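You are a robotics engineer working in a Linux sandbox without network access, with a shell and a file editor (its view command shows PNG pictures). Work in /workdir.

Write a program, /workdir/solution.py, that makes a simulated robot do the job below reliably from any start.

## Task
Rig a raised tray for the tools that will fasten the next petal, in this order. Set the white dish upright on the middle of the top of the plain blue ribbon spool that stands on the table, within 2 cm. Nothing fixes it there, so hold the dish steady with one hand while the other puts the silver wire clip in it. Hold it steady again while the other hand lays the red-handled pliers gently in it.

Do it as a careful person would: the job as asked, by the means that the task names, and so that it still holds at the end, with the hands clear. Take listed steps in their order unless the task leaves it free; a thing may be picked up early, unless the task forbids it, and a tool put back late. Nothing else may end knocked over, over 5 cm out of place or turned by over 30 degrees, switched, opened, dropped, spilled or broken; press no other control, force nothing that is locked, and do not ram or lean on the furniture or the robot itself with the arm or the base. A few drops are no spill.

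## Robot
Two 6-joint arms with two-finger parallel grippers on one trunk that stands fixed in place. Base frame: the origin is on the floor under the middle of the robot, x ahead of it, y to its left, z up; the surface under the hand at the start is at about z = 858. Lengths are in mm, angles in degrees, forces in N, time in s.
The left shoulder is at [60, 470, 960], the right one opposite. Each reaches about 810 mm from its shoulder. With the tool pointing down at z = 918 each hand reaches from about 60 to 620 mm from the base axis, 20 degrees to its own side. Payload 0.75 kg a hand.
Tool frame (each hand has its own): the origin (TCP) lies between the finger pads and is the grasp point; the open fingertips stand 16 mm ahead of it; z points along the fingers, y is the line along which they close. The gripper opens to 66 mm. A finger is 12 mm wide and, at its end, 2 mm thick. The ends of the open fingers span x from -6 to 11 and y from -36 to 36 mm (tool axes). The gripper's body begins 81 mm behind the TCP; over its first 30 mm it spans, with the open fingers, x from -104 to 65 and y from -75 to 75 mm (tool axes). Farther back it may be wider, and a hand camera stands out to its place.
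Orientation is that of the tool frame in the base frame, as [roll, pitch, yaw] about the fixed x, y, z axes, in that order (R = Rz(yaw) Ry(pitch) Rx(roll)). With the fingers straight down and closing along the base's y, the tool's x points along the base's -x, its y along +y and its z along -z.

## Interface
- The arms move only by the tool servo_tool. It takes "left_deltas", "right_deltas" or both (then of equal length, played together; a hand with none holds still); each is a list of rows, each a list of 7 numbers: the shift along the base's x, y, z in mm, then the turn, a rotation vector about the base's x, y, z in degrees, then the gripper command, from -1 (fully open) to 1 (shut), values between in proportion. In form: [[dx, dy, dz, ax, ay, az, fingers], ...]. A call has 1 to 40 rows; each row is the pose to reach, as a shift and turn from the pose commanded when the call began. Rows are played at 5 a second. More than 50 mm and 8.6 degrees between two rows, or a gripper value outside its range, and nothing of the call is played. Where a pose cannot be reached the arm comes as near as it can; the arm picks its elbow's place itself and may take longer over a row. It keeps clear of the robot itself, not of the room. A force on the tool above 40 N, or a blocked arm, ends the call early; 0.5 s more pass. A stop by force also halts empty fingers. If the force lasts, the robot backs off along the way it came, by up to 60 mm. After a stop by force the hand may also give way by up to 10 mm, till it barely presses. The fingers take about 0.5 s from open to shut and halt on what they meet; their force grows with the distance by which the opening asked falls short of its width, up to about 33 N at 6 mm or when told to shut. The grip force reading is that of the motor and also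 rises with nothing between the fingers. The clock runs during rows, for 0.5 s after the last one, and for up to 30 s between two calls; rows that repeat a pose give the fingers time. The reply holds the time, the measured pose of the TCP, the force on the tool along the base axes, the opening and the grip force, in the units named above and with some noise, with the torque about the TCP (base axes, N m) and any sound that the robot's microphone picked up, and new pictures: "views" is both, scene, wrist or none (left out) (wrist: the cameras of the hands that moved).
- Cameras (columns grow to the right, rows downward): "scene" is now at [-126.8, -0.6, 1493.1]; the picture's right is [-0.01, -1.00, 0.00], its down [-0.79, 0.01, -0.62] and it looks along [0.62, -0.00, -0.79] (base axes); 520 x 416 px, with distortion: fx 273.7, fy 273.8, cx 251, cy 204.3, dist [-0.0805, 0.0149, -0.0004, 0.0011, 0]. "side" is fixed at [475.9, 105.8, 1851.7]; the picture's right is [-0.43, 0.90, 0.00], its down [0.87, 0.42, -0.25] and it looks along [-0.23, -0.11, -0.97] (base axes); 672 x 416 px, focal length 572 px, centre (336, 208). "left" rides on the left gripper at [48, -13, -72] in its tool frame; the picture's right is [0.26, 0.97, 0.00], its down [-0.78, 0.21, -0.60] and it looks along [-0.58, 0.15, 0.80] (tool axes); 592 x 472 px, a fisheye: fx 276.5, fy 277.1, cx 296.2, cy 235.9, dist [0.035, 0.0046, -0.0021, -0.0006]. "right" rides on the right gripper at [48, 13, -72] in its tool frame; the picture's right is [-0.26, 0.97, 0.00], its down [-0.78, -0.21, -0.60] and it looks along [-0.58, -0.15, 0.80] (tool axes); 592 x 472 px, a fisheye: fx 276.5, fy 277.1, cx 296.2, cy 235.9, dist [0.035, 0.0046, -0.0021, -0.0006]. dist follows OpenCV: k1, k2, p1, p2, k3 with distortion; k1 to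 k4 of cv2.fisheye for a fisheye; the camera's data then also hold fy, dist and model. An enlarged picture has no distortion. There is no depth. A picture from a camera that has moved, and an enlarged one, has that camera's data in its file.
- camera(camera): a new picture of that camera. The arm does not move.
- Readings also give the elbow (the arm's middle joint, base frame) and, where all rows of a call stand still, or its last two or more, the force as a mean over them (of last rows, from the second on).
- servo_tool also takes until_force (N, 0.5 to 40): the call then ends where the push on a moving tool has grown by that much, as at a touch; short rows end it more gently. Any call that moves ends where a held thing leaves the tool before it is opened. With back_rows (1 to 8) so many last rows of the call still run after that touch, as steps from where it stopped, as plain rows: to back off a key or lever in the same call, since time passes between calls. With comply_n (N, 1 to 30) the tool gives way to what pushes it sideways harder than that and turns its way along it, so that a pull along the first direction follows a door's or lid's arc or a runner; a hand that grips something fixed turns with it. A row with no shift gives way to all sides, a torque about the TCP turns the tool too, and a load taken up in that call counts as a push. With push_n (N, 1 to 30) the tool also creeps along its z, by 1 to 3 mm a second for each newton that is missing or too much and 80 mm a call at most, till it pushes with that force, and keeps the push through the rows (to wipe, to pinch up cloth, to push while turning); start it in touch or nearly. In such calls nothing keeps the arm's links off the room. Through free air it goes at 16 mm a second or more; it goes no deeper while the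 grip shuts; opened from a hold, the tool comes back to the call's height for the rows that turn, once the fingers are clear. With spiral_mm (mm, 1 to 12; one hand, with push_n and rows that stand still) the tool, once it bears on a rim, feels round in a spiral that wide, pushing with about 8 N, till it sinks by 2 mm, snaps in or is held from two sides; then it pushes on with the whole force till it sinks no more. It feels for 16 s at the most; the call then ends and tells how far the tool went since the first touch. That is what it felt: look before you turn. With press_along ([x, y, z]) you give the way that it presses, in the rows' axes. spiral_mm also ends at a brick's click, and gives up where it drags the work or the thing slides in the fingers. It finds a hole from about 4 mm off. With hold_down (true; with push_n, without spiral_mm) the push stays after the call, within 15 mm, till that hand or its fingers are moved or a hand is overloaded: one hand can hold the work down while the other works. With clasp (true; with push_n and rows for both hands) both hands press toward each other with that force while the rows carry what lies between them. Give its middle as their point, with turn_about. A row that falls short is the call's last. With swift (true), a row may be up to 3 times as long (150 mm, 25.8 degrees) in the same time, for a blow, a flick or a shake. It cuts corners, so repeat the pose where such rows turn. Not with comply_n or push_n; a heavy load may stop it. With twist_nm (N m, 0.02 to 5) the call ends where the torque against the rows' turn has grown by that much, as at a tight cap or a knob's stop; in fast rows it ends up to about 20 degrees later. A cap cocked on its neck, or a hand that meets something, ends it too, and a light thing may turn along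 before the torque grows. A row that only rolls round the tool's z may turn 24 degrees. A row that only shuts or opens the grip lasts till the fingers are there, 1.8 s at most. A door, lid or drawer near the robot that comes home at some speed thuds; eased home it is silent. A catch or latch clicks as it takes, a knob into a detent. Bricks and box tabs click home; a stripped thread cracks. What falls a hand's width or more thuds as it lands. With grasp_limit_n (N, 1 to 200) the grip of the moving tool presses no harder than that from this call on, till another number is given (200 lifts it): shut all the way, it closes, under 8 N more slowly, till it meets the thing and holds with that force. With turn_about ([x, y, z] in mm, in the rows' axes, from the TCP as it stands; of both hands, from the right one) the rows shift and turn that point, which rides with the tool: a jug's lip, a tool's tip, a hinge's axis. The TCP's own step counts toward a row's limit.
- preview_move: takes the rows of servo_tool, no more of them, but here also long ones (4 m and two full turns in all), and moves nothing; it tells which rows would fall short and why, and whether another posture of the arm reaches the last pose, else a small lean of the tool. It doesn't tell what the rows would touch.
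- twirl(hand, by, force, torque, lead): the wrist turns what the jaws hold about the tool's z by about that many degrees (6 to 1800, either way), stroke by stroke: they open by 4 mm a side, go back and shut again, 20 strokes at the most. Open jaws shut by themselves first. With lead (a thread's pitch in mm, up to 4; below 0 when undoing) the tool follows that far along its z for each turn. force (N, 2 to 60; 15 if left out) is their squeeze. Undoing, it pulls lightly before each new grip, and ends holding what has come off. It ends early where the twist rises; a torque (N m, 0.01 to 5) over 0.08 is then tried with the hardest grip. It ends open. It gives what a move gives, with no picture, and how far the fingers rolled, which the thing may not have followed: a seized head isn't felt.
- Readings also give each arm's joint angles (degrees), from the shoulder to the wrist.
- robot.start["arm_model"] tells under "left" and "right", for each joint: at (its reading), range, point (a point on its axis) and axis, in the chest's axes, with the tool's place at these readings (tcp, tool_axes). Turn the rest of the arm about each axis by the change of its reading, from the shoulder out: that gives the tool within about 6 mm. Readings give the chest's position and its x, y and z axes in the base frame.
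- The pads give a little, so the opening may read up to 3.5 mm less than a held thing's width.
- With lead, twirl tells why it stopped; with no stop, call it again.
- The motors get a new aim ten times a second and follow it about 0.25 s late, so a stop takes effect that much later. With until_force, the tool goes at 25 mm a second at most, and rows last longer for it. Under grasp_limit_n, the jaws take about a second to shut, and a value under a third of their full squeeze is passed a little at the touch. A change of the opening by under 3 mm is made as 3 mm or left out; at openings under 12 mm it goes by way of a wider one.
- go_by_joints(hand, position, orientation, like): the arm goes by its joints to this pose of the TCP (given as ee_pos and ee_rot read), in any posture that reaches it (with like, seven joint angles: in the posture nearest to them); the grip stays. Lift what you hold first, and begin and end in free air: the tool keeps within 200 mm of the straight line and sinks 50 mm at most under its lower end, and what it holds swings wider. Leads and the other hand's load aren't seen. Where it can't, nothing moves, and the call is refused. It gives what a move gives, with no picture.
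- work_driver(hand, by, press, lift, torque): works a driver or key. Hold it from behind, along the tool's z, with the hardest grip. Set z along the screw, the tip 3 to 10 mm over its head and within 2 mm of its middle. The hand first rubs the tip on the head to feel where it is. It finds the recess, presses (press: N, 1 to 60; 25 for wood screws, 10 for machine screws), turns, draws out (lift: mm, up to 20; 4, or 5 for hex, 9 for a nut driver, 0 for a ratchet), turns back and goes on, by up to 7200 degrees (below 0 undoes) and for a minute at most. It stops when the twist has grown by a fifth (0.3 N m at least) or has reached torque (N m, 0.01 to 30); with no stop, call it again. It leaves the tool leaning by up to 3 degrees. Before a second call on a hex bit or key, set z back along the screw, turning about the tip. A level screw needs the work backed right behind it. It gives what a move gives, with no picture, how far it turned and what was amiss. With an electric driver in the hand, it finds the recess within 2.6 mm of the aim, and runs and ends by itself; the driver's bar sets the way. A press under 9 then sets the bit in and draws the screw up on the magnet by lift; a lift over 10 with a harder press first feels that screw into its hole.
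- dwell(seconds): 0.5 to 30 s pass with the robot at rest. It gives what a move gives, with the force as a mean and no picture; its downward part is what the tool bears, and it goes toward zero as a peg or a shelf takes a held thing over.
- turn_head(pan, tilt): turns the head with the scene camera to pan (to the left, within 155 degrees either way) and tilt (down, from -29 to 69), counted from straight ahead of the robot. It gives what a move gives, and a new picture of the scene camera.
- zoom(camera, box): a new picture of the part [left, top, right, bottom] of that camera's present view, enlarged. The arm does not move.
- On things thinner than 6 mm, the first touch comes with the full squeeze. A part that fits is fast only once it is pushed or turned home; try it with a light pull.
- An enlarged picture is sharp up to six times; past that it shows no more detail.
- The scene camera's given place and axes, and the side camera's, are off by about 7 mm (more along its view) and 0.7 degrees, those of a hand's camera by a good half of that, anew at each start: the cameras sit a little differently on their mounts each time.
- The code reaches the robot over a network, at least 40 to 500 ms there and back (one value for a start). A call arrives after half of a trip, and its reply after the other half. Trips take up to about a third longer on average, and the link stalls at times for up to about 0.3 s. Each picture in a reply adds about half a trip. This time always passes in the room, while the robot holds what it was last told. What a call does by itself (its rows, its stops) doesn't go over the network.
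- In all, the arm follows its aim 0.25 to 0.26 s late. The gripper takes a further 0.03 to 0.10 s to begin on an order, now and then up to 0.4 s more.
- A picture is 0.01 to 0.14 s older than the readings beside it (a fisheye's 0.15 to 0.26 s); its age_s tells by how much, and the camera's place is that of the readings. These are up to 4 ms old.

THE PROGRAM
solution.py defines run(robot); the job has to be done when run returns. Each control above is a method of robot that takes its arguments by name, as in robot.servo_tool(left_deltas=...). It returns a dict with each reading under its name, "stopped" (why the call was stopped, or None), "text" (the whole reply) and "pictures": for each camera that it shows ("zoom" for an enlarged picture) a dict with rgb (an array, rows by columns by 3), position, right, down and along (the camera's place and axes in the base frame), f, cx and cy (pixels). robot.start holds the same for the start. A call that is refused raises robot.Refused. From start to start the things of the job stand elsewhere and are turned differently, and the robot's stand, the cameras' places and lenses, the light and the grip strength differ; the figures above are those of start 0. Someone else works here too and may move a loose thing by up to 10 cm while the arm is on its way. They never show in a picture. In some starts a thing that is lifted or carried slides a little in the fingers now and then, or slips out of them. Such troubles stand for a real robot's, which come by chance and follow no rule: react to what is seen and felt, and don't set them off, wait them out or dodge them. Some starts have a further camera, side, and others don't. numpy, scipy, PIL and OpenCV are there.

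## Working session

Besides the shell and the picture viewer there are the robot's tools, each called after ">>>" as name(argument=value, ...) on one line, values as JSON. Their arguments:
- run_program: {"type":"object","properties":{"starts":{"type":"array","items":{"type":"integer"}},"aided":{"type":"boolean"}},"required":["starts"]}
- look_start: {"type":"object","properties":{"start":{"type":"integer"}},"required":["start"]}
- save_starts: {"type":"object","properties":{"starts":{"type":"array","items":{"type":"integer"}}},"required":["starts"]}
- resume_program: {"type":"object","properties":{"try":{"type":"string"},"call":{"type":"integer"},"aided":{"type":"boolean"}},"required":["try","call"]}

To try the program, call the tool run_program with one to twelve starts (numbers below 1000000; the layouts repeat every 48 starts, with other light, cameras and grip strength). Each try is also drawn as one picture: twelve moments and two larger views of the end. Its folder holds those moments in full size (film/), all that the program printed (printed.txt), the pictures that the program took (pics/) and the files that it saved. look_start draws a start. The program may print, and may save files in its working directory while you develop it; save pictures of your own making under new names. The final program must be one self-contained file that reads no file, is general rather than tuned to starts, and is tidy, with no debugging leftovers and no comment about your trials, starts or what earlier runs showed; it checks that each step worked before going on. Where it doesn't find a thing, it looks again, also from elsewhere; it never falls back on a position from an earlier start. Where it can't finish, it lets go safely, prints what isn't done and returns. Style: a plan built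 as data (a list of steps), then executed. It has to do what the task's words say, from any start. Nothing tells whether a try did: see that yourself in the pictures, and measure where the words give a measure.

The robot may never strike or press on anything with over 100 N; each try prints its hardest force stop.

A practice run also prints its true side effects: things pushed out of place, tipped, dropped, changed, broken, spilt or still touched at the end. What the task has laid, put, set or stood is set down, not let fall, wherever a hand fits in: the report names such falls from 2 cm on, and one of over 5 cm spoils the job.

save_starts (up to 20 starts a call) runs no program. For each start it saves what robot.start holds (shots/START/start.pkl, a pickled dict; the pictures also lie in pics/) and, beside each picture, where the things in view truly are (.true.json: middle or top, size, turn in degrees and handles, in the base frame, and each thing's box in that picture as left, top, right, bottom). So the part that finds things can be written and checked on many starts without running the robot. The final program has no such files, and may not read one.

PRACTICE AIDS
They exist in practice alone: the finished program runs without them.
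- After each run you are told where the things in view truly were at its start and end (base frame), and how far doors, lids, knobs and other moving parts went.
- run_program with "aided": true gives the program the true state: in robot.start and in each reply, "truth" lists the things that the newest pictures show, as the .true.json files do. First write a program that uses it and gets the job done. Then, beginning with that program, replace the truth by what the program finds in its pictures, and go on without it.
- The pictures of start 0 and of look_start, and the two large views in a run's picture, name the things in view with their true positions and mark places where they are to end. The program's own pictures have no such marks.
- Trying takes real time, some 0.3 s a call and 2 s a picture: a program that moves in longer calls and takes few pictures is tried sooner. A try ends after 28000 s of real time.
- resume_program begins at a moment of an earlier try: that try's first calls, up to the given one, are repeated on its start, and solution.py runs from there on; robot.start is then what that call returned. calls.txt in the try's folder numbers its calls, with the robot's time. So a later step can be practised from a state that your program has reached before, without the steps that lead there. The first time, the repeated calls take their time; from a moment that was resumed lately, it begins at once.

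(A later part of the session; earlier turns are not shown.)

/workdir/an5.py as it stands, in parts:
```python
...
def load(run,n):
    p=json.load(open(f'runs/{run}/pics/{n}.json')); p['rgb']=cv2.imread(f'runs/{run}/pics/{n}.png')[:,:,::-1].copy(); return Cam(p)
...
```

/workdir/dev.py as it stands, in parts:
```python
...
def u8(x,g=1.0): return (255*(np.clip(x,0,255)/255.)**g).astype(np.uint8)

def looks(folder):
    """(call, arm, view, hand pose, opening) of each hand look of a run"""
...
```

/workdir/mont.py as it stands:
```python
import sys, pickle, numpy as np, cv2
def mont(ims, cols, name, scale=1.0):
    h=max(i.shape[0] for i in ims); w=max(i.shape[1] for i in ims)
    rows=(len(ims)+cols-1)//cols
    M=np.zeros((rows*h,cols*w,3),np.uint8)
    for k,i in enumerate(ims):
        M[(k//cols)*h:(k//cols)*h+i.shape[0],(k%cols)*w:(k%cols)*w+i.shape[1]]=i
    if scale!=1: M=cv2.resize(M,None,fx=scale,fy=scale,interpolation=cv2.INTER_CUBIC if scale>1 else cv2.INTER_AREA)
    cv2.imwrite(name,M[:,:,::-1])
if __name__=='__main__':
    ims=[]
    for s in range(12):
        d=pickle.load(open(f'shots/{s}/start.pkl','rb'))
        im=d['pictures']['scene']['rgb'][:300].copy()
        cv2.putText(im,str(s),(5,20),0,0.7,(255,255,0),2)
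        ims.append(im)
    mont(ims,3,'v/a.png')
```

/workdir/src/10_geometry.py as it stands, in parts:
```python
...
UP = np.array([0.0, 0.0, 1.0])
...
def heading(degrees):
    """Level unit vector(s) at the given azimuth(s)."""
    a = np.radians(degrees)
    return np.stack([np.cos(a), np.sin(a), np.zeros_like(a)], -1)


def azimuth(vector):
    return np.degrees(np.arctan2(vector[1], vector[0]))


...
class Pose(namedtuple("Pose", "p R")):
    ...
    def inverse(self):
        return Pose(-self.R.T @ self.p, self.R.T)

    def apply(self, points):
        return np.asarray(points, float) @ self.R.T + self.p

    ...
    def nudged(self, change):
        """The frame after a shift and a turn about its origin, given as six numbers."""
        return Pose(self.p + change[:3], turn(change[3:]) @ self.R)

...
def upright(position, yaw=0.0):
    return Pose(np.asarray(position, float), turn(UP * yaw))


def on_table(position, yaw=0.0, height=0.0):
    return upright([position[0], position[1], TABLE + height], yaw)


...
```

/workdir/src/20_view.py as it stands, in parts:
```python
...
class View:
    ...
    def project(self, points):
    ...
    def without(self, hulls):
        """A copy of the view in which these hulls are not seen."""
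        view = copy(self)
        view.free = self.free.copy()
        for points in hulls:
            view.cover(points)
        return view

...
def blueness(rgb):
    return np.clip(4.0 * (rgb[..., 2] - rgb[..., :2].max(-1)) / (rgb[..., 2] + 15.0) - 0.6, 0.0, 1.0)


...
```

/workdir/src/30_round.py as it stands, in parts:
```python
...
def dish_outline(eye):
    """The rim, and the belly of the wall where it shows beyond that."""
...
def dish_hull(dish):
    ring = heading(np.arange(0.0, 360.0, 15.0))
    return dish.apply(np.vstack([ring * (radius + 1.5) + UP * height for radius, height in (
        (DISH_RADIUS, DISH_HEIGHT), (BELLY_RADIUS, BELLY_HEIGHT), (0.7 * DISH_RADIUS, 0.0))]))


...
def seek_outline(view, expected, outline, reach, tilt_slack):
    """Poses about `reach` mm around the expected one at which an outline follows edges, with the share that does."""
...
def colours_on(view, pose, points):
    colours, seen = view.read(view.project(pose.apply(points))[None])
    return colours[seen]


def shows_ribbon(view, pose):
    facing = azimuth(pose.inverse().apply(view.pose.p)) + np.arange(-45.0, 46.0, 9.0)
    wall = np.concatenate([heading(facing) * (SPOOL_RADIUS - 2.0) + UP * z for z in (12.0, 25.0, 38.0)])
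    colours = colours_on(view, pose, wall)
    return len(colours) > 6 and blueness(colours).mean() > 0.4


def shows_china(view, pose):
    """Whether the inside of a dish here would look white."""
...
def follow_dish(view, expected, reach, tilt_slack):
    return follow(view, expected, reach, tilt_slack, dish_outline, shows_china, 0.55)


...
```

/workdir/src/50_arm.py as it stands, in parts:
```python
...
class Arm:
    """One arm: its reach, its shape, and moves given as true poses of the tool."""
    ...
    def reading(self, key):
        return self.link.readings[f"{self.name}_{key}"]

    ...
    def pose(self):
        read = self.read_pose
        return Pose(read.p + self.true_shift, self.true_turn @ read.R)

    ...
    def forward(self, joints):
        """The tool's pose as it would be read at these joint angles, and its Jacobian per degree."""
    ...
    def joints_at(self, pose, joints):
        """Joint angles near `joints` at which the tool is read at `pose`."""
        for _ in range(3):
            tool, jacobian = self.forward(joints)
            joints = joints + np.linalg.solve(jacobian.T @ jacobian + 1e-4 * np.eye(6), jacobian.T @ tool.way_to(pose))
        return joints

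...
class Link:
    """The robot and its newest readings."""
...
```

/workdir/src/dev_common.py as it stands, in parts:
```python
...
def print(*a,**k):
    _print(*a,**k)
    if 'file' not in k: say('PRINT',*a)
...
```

View /workdir/v/a.png

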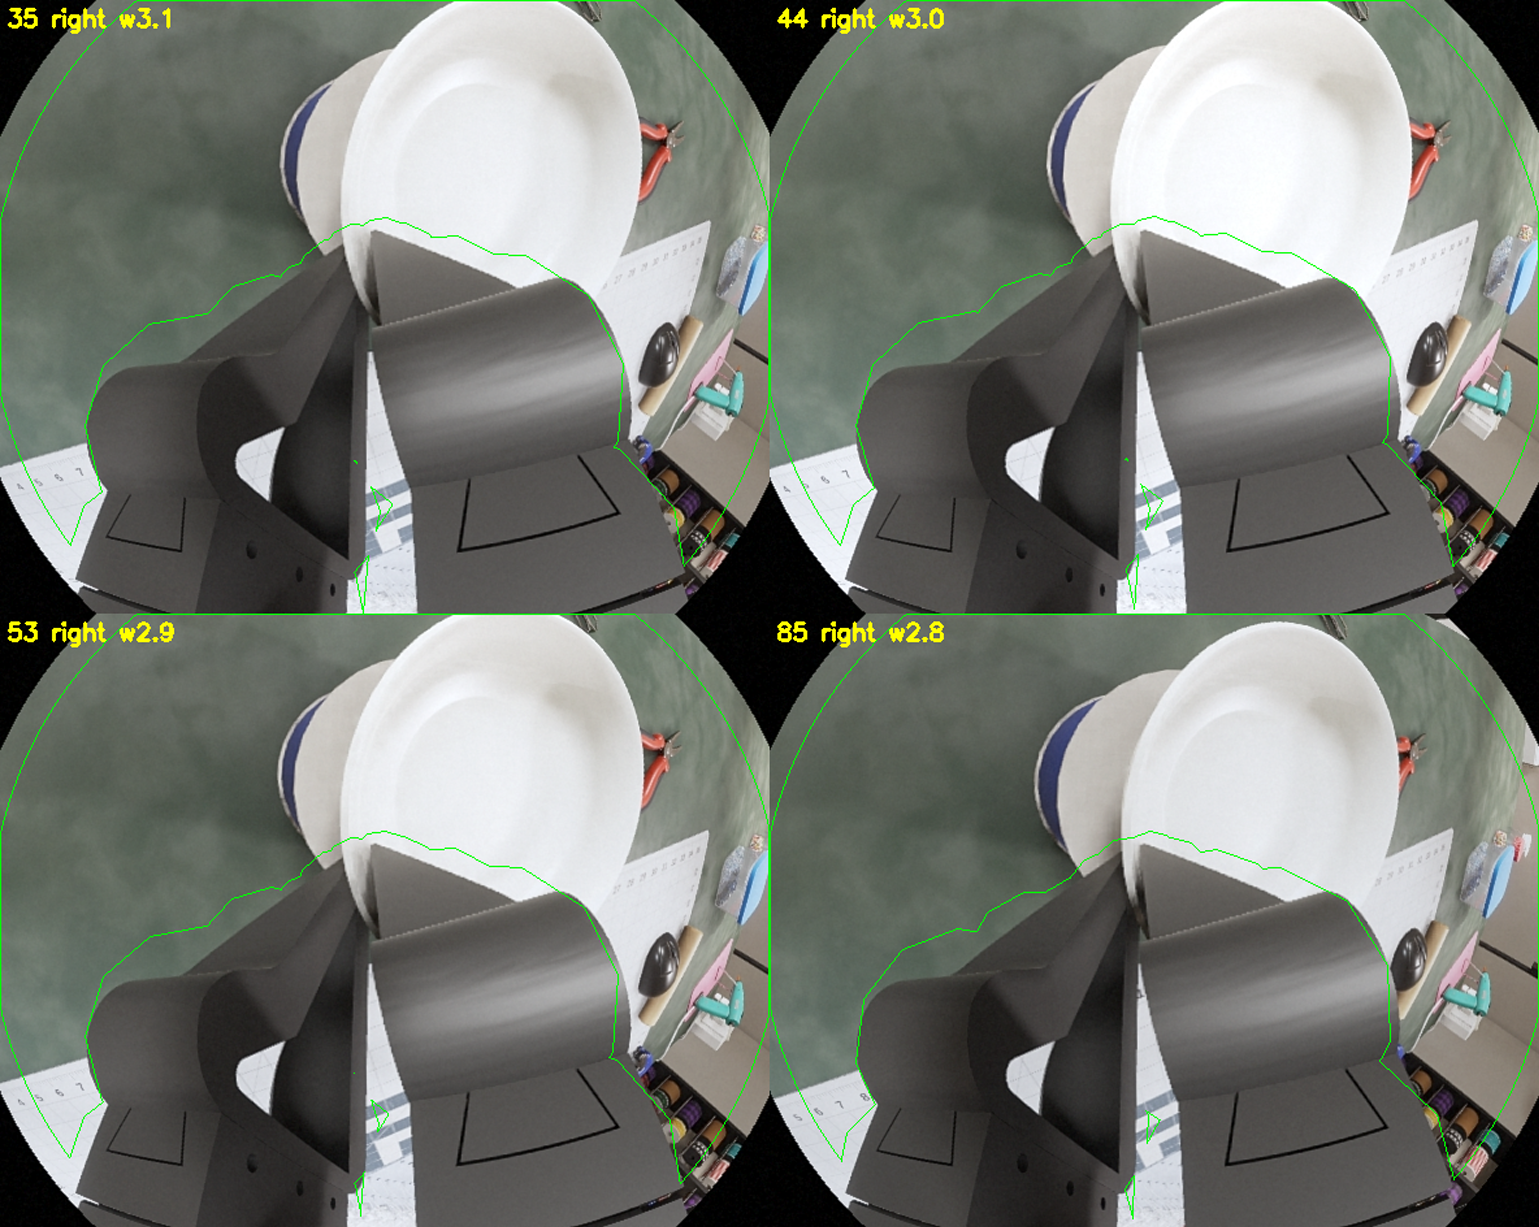

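```bash
cd /workdir && cat t8.py | head -40; cat > t11.py <<'E'
from dev import *
for n,arm,v,hp,w in looks('runs/014_start0'):
    if n in (35,44,53,85,88):
        d=follow_dish(v,upright([385,42,946 if n<88 else 939]),10.,4.)
        vv=v.without([dish_hull(d)])
        for p,s in seek_outline(vv,on_table([385,41]),spool_outline,9.,1.):
            facing = azimuth(p.inverse().apply(v.pose.p)) + np.arange(-45.0, 46.0, 9.0)
            print(n,p.p,round(s,2),shows_ribbon(vv,p),[np.round(blueness(colours_on(vv,p,heading(facing)*48+UP*z)).mean(),2) for z in (4,8,12,18,25,38,50)])
E
python3 t11.py
```

```text
from dev import *
import re
def cases(folder):
    """hand looks with a dish fit in the log"""
    txt=open(folder+'/dev.txt').read().split('\n'); truth={}; T={}; kind={}
    for l in txt:
        m=re.match(r' *(\d+) +\d+ +TRUE (\w+) \((.*)\) (\S+) (\S+)',l)
        if m: T[m[2]]=np.array(eval(m[3]))
        m=re.match(r' *(\d+) +\d+ +(find_dish|follow_dish) ',l)
        if m: kind[int(m[1])]=m[2]; truth[int(m[1])]=dict(T)
        m=re.search(r'spool <\[ *(\S+) +(\S+) ',l)
        if m and 'off' in l and 'frame' not in T: T['frame']=np.array([float(m[1]),float(m[2]),892])-T['spool']
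    for n,arm,v,hp,w in looks(folder):
        if n in kind: yield n,v,hp,upright(truth[n]['dish']+truth[n]['frame']-UP*17),kind[n]
if __name__=='__main__':
  rng=np.random.default_rng(1); ims=[]
  for f in sys.argv[1:]:
    for n,v,hp,ex,kind in cases(f):
        t=time.time(); r=seek_outline(v,ex,dish_outline,10.,4.); t=time.time()-t
        p,s=max(r,key=lambda a:a[1]); out=[]
        for k in range(4):
            e=ex.nudged(rng.normal(size=6)*[6,6,6,2,2,0]); q,s2=max(seek_outline(v,e,dish_outline,10.,4.),key=lambda a:a[1]); out.append('%.1f/%.2f'%(np.linalg.norm(q.apply(UP*33)-p.apply(UP*33)),s2))
        print(n,kind,p.p-ex.p,'t%.1f'%p.tilt,['%.2f'%a[1] for a in r],*out,'%.1fs'%t)
        im=u8(v.rgb,1.2).copy()
        for q in v.project(p.apply(dish_outline(0)[:,0])): cv2.circle(im,tuple(int(round(x)) for x in q),1,(255,0,0),-1)
        cv2.putText(im,f'{n}',(135,20),0,0.6,(255,255,0),2); ims.append(im[:290,130:530])
  mont(ims,5,'v/a.png')
35 [386.9  37.5 858.2] 0.4 False [np.float32(0.02), np.float32(0.23), np.float32(0.35), np.float32(0.42), np.float32(0.47), np.float32(0.38), np.float32(0.0)]
44 [386.7  37.6 858.8] 0.38 False [np.float32(0.02), np.float32(0.21), np.float32(0.31), np.float32(0.39), np.float32(0.44), np.float32(0.39), np.float32(0.0)]
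53 [386.7  37.5 859.5] 0.42 False [np.float32(0.01), np.float32(0.19), np.float32(0.3), np.float32(0.39), np.float32(0.43), np.float32(0.37), np.float32(0.0)]
85 [385.7  37.3 858.3] 0.51 True [np.float32(0.11), np.float32(0.4), np.float32(0.54), np.float32(0.59), np.float32(0.66), np.float32(0.66), np.float32(0.4)]
88 [385.3  40.8 857.5] 0.49 True [np.float32(0.19), np.float32(0.5), np.float32(0.64), np.float32(0.67), np.float32(0.72), np.float32(0.77), np.float32(0.68)]
```

```bash
cd /workdir && for s in 22 0; do grep -E "    move|feel|shut" runs/014_start$s/dev.txt | awk '{print}' | cut -c1-130 | sed -n '1,400p' | awk -v s=$s '($1<136 || s==0)' | grep -A1 -E "feel|shut" | grep -v "^--"; done; grep -E "^ *(42|88|134) " runs/014_start22/dev.txt | cut -c1-140;  python3 - <<'E'
import pickle,numpy as np
np.set_printoptions(linewidth=200,suppress=True,precision=1)
C=pickle.load(open(f'runs/014_start22/log.pkl','rb'))['calls']
for n,k,r,T in C:
    if 38<=n<=42:
        print(n,'%.0f'%r['time_s'],'R',np.array(r['right_ee_pos']),np.array(r['right_joint angles'])[[0,1,3,5]],r['right_grip_width'],r['right_ft_force'])
        if n>=41: print(np.array(k['right_deltas']))
E
```

```text
 26    62     shut right 3.9 moved [-0.8  0.8 -1.1] force [-0.5, -0.2, 6.5]
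 27    64     move right by 26/0 to [ 349.5 -262.   913.1] err [-1.9 -0.7 -1.8] 0.3 ease 57 w 3.7
 40    90     feel right lim 22.0 drift [1.  0.4] 0.0/5 8.0/8 8.1/8
 42    96     move right by 47/0 to [426.5  30.5 993.9] err [  0.    0.3 -17.9] 1.7 ease 34 w 18.8
 60   141     feel right lim 28.0 drift [0.4 0.1] 0.0/6 6.0/9 6.0/7
 63   145     feel right lim 12.0 drift [0.3 0.1] 0.0/4 0.0/7
 64   148     shut right 8.8 moved [ 1.8 -0.2 -0.3] force [0.9, -0.9, 6.1]
 65   150     move right by 32/0 to [343.3  15.1 908.2] err [-0.7  0.3 -7.5] 1.2 ease 51 w 8.8
 74   178     shut left 5.2 moved [ 0.3 -1.9 -1. ] force [-4.2, 4.2, 2.8]
 75   180     move right by 24/7 to [362.5  31.9 916.1] err [-0.8 -2.  -5.4] 0.8 ease 50 w 8.8
 83   198     feel right lim 24.0 drift [0.6 0.9] 0.0/1 8.7/6 8.7/8
 85   206     move right by 40/2 to [437.6  88.2 993.1] err [ 0.4 -0.5  9. ] 1.1 ease 21 w 18.7
107   263     feel left lim 28.0 drift [ 0.4 -0.2] 0.0/3 6.6/6 7.1/6
109   267     shut left 15.7 moved [ 3.   3.9 -0.3] force [2.3, 1.8, 6.1]
110   270     move left by 32/0 to [438.7 296.3 905.6] err [ 0.2 -2.4 -3.5] 0.5 ease 51 w 15.7
120   292     shut right 3.3 moved [0.7 1.6 1.5] force [-4.3, -8.8, 0.8]
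121   294     move left by 39/12 to [447.2 254.8 917.5] err [-2.1  0.5 -2.5] 0.7 ease 53 w 15.7
129   315     feel left lim 24.0 drift [-1.2 -2.3] 0.0/10 1.7/11 2.4/0
131   322     move left by 30/1 to [ 480.1  102.4 1003.1] err [2.7 1.5 0.7] 0.7 ease 16 w 25.2
 28    72     shut right 3.1 moved [-0.3  1.  -1.3] force [2.5, 1.3, 6.3]
 29    74     move right by 26/0 to [ 398.8 -258.5  913.3] err [ 0.9 -1.3  0. ] 0.6 ease 69 w 3.1
 63   162     feel right lim 30.0 drift [0.6 0.9] 0.0/5 5.3/6 10.1/6 10.9/7
 65   169     move right by 39/0 to [ 397.9 -262.3  925. ] err [ 0.6 -1.2  0.2] 0.5 ease 74 w 24.9
 78   199     shut right 3.0 moved [-0.5  0.6 -0.8] force [3.3, 0.3, 6.7]
 79   202     move right by 26/0 to [ 393.9 -257.6  913.3] err [ 1.  -0.1  0.5] 0.3 ease 68 w 2.8
 91   228     feel right lim 22.0 drift [0.8 1.9] 0.0/0 3.3/9 3.5/10
 93   235     move right by 45/1 to [395.3 -29.  990.3] err [ 0.7 -0.1 -3.8] 0.8 ease 74 w 18.7
111   290     feel left lim 28.0 drift [0.3 0.1] 0.0/6 5.3/6 9.4/10 9.5/9
114   296     feel left lim 12.0 drift [0. 0.] 0.0/8 0.0/5
115   304     shut left 9.4 moved [ 0.2 -0.4  0. ] force [-2.4, 4.1, 4.2]
116   307     move left by 32/0 to [273.9 216.3 905.2] err [ 2.7 -1.1  1.3] 0.4 ease 86 w 9.4
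125   330     shut right 2.2 moved [ 0.5 -0.1 -3.2] force [-4.6, -9.2, -0.1]
126   333     move left by 70/9 to [317.1 155.3 912.7] err [-1.1  1.2 -5.2] 1.0 ease 96 w 9.4
135   356     feel left lim 24.0 drift [ 0.2 -0.3] 0.0/4 6.7/7 7.1/9 7.3/10
137   362     move left by 38/2 to [389.3  46.4 989.4] err [0.6 0.  7.7] 1.6 ease 25 w 20.5
162   438     feel left lim 28.0 drift [ 0.6 -0.6] 0.0/6 5.4/7 11.0/6 16.3/10 16.3/10
164   443     shut left 12.0 moved [-1.2  0.3  0.1] force [1.5, -5.5, 14.1]
165   446     move left by 32/0 to [379.1 296.3 901.5] err [ 1.9 -1.9 -0.4] 0.5 ease 99 w 12.0
175   475     shut right 4.3 moved [ 1.6  1.5 -0.3] force [-4.1, -7.7, 0.8]
177   489     move left by 135/118 to [393.  158.7 916.8] err [-2.8  2.1 -5.5] 2.2 ease 81 w 11.9
184   511     feel left lim 24.0 drift [-0.5 -0.5] 0.0/4 0.1/2
186   518     move left by 28/0 to [ 401.4   83.9 1001.7] err [ 2.6 -0.   0.7] 0.5 ease 14 w 25.0
 42    96       TRUE dish (422.0, 94.0, 943.0) 172.0 0
 42    96     move right by 47/0 to [426.5  30.5 993.9] err [  0.    0.3 -17.9] 1.7 ease 34 w 18.8
 42    96 > survey
 88   220     move left by 44/1 to [485.6 145.8 987.3] err [-0.2  1.2 -5.7] 0.8 ease 59 w 21.1
 88   220 > survey
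134   335       TRUE dish (421.0, 85.0, 943.0) 176.0 0
134   335       TRUE clip (415.0, 86.0, 938.0) 62.0 0
134   335     move right by 45/0 to [396.4  31.4 992.9] err [ 0.5 -0.8 -7.8] 1.0 ease 56 w 18.3
134   335 > survey
38 85 R [411.4  45.2 964.7] [52.  42.3 47.2 68. ] 3.7 [17.0, 20.2, 5.0]
39 87 R [412.1  45.3 956.7] [52.  41.6 50.1 65. ] 3.7 [16.7, 20.8, 7.5]
40 90 R [412.4  45.6 956.6] [52.  41.6 50.3 64.7] 3.7 [14.4, 19.5, 8.0]
41 92 R [412.6  44.  950.7] [51.9 41.5 51.4 63.9] 18.8 [6.6, 7.7, 1.3]
[[0.  0.  0.  0.  0.  0.  0.6]
 [0.  0.  0.  0.  0.  0.  0.6]
 [0.  0.  0.  0.  0.  0.  0.5]
 [0.  0.  0.  0.  0.  0.  0.5]
 [0.  0.  0.  0.  0.  0.  0.4]
 [0.  0.  0.  0.  0.  0.  0.4]
 [0.  0.  0.  0.  0.  0.  0.4]
 [0.  0.  0.  0.  0.  0.  0.4]
 [0.  0.  0.  0.  0.  0.  0.4]]
42 96 R [407.9  29.3 977. ] [51.3 38.3 51.7 68.1] 18.8 [-0.1, 1.1, -8.5]
[[  0.6  -0.3  -1.    0.   -0.2  -0.1   0.4]
 [  0.4  -0.8   1.3   0.1  -0.2  -0.1   0.4]
 [ -1.6  -3.9  -1.7  -0.6   0.3  -0.1   0.4]
 [ -1.1  -5.7   1.7  -0.5   0.3  -0.2   0.4]
 [ -1.6  -7.2   5.8  -0.5   0.3  -0.2   0.4]
 [ -2.2  -8.8  10.4  -0.5   0.3  -0.1   0.4]
 [ -2.7 -10.6  15.2  -0.4   0.4  -0.3   0.4]
 [ -3.3 -12.3  20.   -0.4   0.4  -0.3   0.4]
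 [ -3.9 -13.9  24.6  -0.4   0.4  -0.3   0.4]
 [ -4.4 -15.4  28.7  -0.3   0.4  -0.3   0.4]
 [ -3.2 -14.7  37.7   0.3  -0.1  -0.3   0.4]
 [ -3.6 -15.6  40.3   0.4  -0.1  -0.2   0.4]
 [ -3.8 -16.2  41.9   0.4  -0.1  -0.2   0.4]
 [ -3.8 -16.4  42.4   0.4  -0.1  -0.2   0.4]
 [ -3.8 -16.4  42.4   0.4  -0.1  -0.2   0.4]]
```

```bash
cd /workdir && cat an15.py | head -30; cat > an16.py <<'E'
from dev import *
np.set_printoptions(linewidth=200,suppress=True,precision=2)
class FakeRobot:
    def __init__(s,st): s.start=st
def arms_of(s):
    st=pickle.load(open(f'shots/{s}/start.pkl','rb')); link=Link(FakeRobot(st)); return link,{n:Arm(link,n) for n in ('left','right')}
def series(folder,s,name):
    link,A=arms_of(s); a=A[name]; cmd=a.read_pose; out=[]
    for n,k,r,T in pickle.load(open(folder+'/log.pkl','rb'))['calls']:
        link.readings.update(r)
        rows=k.get(name+'_deltas')
        if rows:
            if 'push_n' in k or r.get('stopped'): break
            cmd=cmd.nudged(np.array(rows[-1][:6]))
        q=a.joints; J=a.forward(q)[1]
        qc=a.joints_at(cmd,q)
        tau=-(J[:3].T*180/np.pi/1000)@np.array(a.reading('ft_force'))-J[3:].T@np.array(a.reading('ft_torque'))
        out.append((n,bool(rows),qc-q,tau,q,cmd))
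    return out
if __name__=='__main__':
  for f,s in (('runs/014_start22',22),('runs/014_start0',0),('runs/013_start22',22)):
    for name in ('left','right'):
        o=series(f,s,name); L=np.array([x[2] for x in o]); T=np.array([x[3] for x in o])
        print(f,name,len(o))
        for j in range(6):
            c=np.polyfit(L[:,j],T[:,j],1); print('  j',j,'K %.2f off %.2f res(deg) %.2f  lag sd %.2f tau sd %.2f'%(c[0],c[1],np.std(np.polyval(c,L[:,j])-T[:,j])/abs(c[0]),L[:,j].std(),T[:,j].std()))
E
python3 an16.py
```

```text
import re,sys,numpy as np
np.set_printoptions(precision=3,suppress=True,linewidth=150)
for f in sys.argv[1:]:
  for arm,s in (('left',1),('right',-1)):
    last=None; A=[]; B=[]
    for l in open(f+'/dev.txt'):
        m=re.search(r'move %s by (\d+)/(\d+) to \[(.*?)\] err \[(.*?)\]'%arm,l)
        if m:
            g=np.array(m[3].split(),float); e=np.array(m[4].split(),float)
            if last is not None and int(m[1])>60:
                r=lambda p:np.hypot(p[0]-60,p[1]-470*s)
                A.append([r(g)-r(last),g[2]-last[2],np.sign(g[2]-last[2])]); B.append(e[2])
            last=g+e
    A=np.array(A);B=np.array(B)
    for k in (1,2):
        c=np.linalg.lstsq(A[:,:k],B,rcond=None)[0]; print(f,arm,len(B),c,'rms',B.std().round(1),'->',(B-A[:,:k]@c).std().round(1))
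runs/014_start22 left 68
  j 0 K 0.00 off -0.04 res(deg) 163.73  lag sd 0.52 tau sd 0.45
  j 1 K 0.96 off 0.29 res(deg) 1.05  lag sd 0.48 tau sd 1.10
  j 2 K 1.61 off -0.79 res(deg) 0.97  lag sd 0.46 tau sd 1.73
  j 3 K -0.01 off -0.04 res(deg) 28.22  lag sd 1.27 tau sd 0.24
  j 4 K -0.38 off -0.12 res(deg) 3.43  lag sd 0.31 tau sd 1.30
  j 5 K -0.01 off 0.01 res(deg) 3.23  lag sd 1.30 tau sd 0.04
runs/014_start22 right 23
  j 0 K -0.02 off -0.04 res(deg) 38.48  lag sd 0.44 tau sd 0.63
  j 1 K 0.32 off -0.13 res(deg) 6.51  lag sd 1.19 tau sd 2.13
  j 2 K 1.82 off 0.62 res(deg) 1.71  lag sd 1.22 tau sd 3.83
  j 3 K 0.06 off -0.01 res(deg) 5.25  lag sd 0.56 tau sd 0.30
  j 4 K -1.36 off -0.29 res(deg) 1.93  lag sd 0.87 tau sd 2.87
  j 5 K -0.02 off -0.00 res(deg) 2.57  lag sd 0.57 tau sd 0.04
runs/014_start0 left 72
  j 0 K 0.08 off -0.07 res(deg) 4.20  lag sd 0.27 tau sd 0.33
  j 1 K 0.89 off -0.41 res(deg) 0.53  lag sd 0.35 tau sd 0.57
  j 2 K 2.32 off 0.02 res(deg) 0.43  lag sd 0.28 tau sd 1.20
  j 3 K -0.04 off -0.06 res(deg) 3.59  lag sd 0.39 tau sd 0.15
  j 4 K -1.06 off -0.00 res(deg) 0.83  lag sd 0.16 tau sd 0.90
  j 5 K -0.00 off -0.01 res(deg) 30.96  lag sd 0.45 tau sd 0.02
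runs/014_start0 right 41
  j 0 K 0.35 off -0.37 res(deg) 2.06  lag sd 0.44 tau sd 0.73
  j 1 K 0.70 off -0.93 res(deg) 3.15  lag sd 1.06 tau sd 2.33
  j 2 K 2.86 off 0.00 res(deg) 1.07  lag sd 1.07 tau sd 4.34
  j 3 K 0.11 off 0.16 res(deg) 3.06  lag sd 0.45 tau sd 0.34
  j 4 K -1.87 off -1.23 res(deg) 1.21  lag sd 0.75 tau sd 2.67
  j 5 K -0.01 off 0.00 res(deg) 5.17  lag sd 0.46 tau sd 0.04
runs/013_start22 left 61
  j 0 K 0.28 off -0.22 res(deg) 1.53  lag sd 0.54 tau sd 0.45
  j 1 K 1.43 off 0.21 res(deg) 0.64  lag sd 0.50 tau sd 1.16
  j 2 K 3.86 off -2.85 res(deg) 0.30  lag sd 0.31 tau sd 1.68
  j 3 K 0.04 off -0.02 res(deg) 7.12  lag sd 1.32 tau sd 0.26
  j 4 K 1.55 off 1.07 res(deg) 0.74  lag sd 0.25 tau sd 1.21
  j 5 K -0.01 off -0.00 res(deg) 2.51  lag sd 1.30 tau sd 0.04
runs/013_start22 right 21
  j 0 K -0.00 off -0.02 res(deg) 141.57  lag sd 0.41 tau sd 0.40
  j 1 K 1.14 off -0.57 res(deg) 1.88  lag sd 1.06 tau sd 2.46
  j 2 K 1.78 off -0.12 res(deg) 1.79  lag sd 1.14 tau sd 3.78
  j 3 K 0.07 off -0.03 res(deg) 4.63  lag sd 0.56 tau sd 0.33
  j 4 K -1.10 off -0.81 res(deg) 2.08  lag sd 0.77 tau sd 2.45
  j 5 K -0.04 off 0.01 res(deg) 0.92  lag sd 0.52 tau sd 0.04
```

```bash
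cd /workdir && cat > t11.py <<'E'
from dev import *
ims=[]
for f,ns,ex in (('runs/014_start22',(143,125),[438.5,83.5,926]),('runs/014_start0',(181,130),[388,47,926])):
  for n,arm,v,hp,w in looks(f):
    if n in ns:
        r=seek_outline(v,upright(ex),dish_outline,11.,4.)
        print(n,[(p.p,round(p.tilt,1),round(s,2),shows_china(v,p)) for p,s in r])
        p=max(r,key=lambda a:a[1])[0]
        im=u8(v.rgb,1.0).copy()
        cs,_=cv2.findContours(v.free,cv2.RETR_LIST,cv2.CHAIN_APPROX_NONE); cv2.drawContours(im,cs,-1,(0,255,0),1)
        for q in v.project(p.apply(dish_outline(p.inverse().apply(v.pose.p))[:,0])): cv2.circle(im,tuple(int(round(x)) for x in q),1,(255,0,255),-1)
        cv2.putText(im,f'{n}',(5,20),0,0.6,(255,255,0),2); ims.append(im)
mont(ims,2,'v/a.png',1.2)
E
python3 t11.py
```

```text
125 [(array([438.6,  82.9, 926.2]), 0.8, 0.86, np.True_)]
143 [(array([442.7,  85. , 926.1]), 2.2, 0.79, np.False_)]
130 [(array([388.4,  46.2, 927.8]), 2.4, 0.64, np.True_)]
181 [(array([391.5,  50.3, 925.3]), 0.1, 0.63, np.True_)]
```

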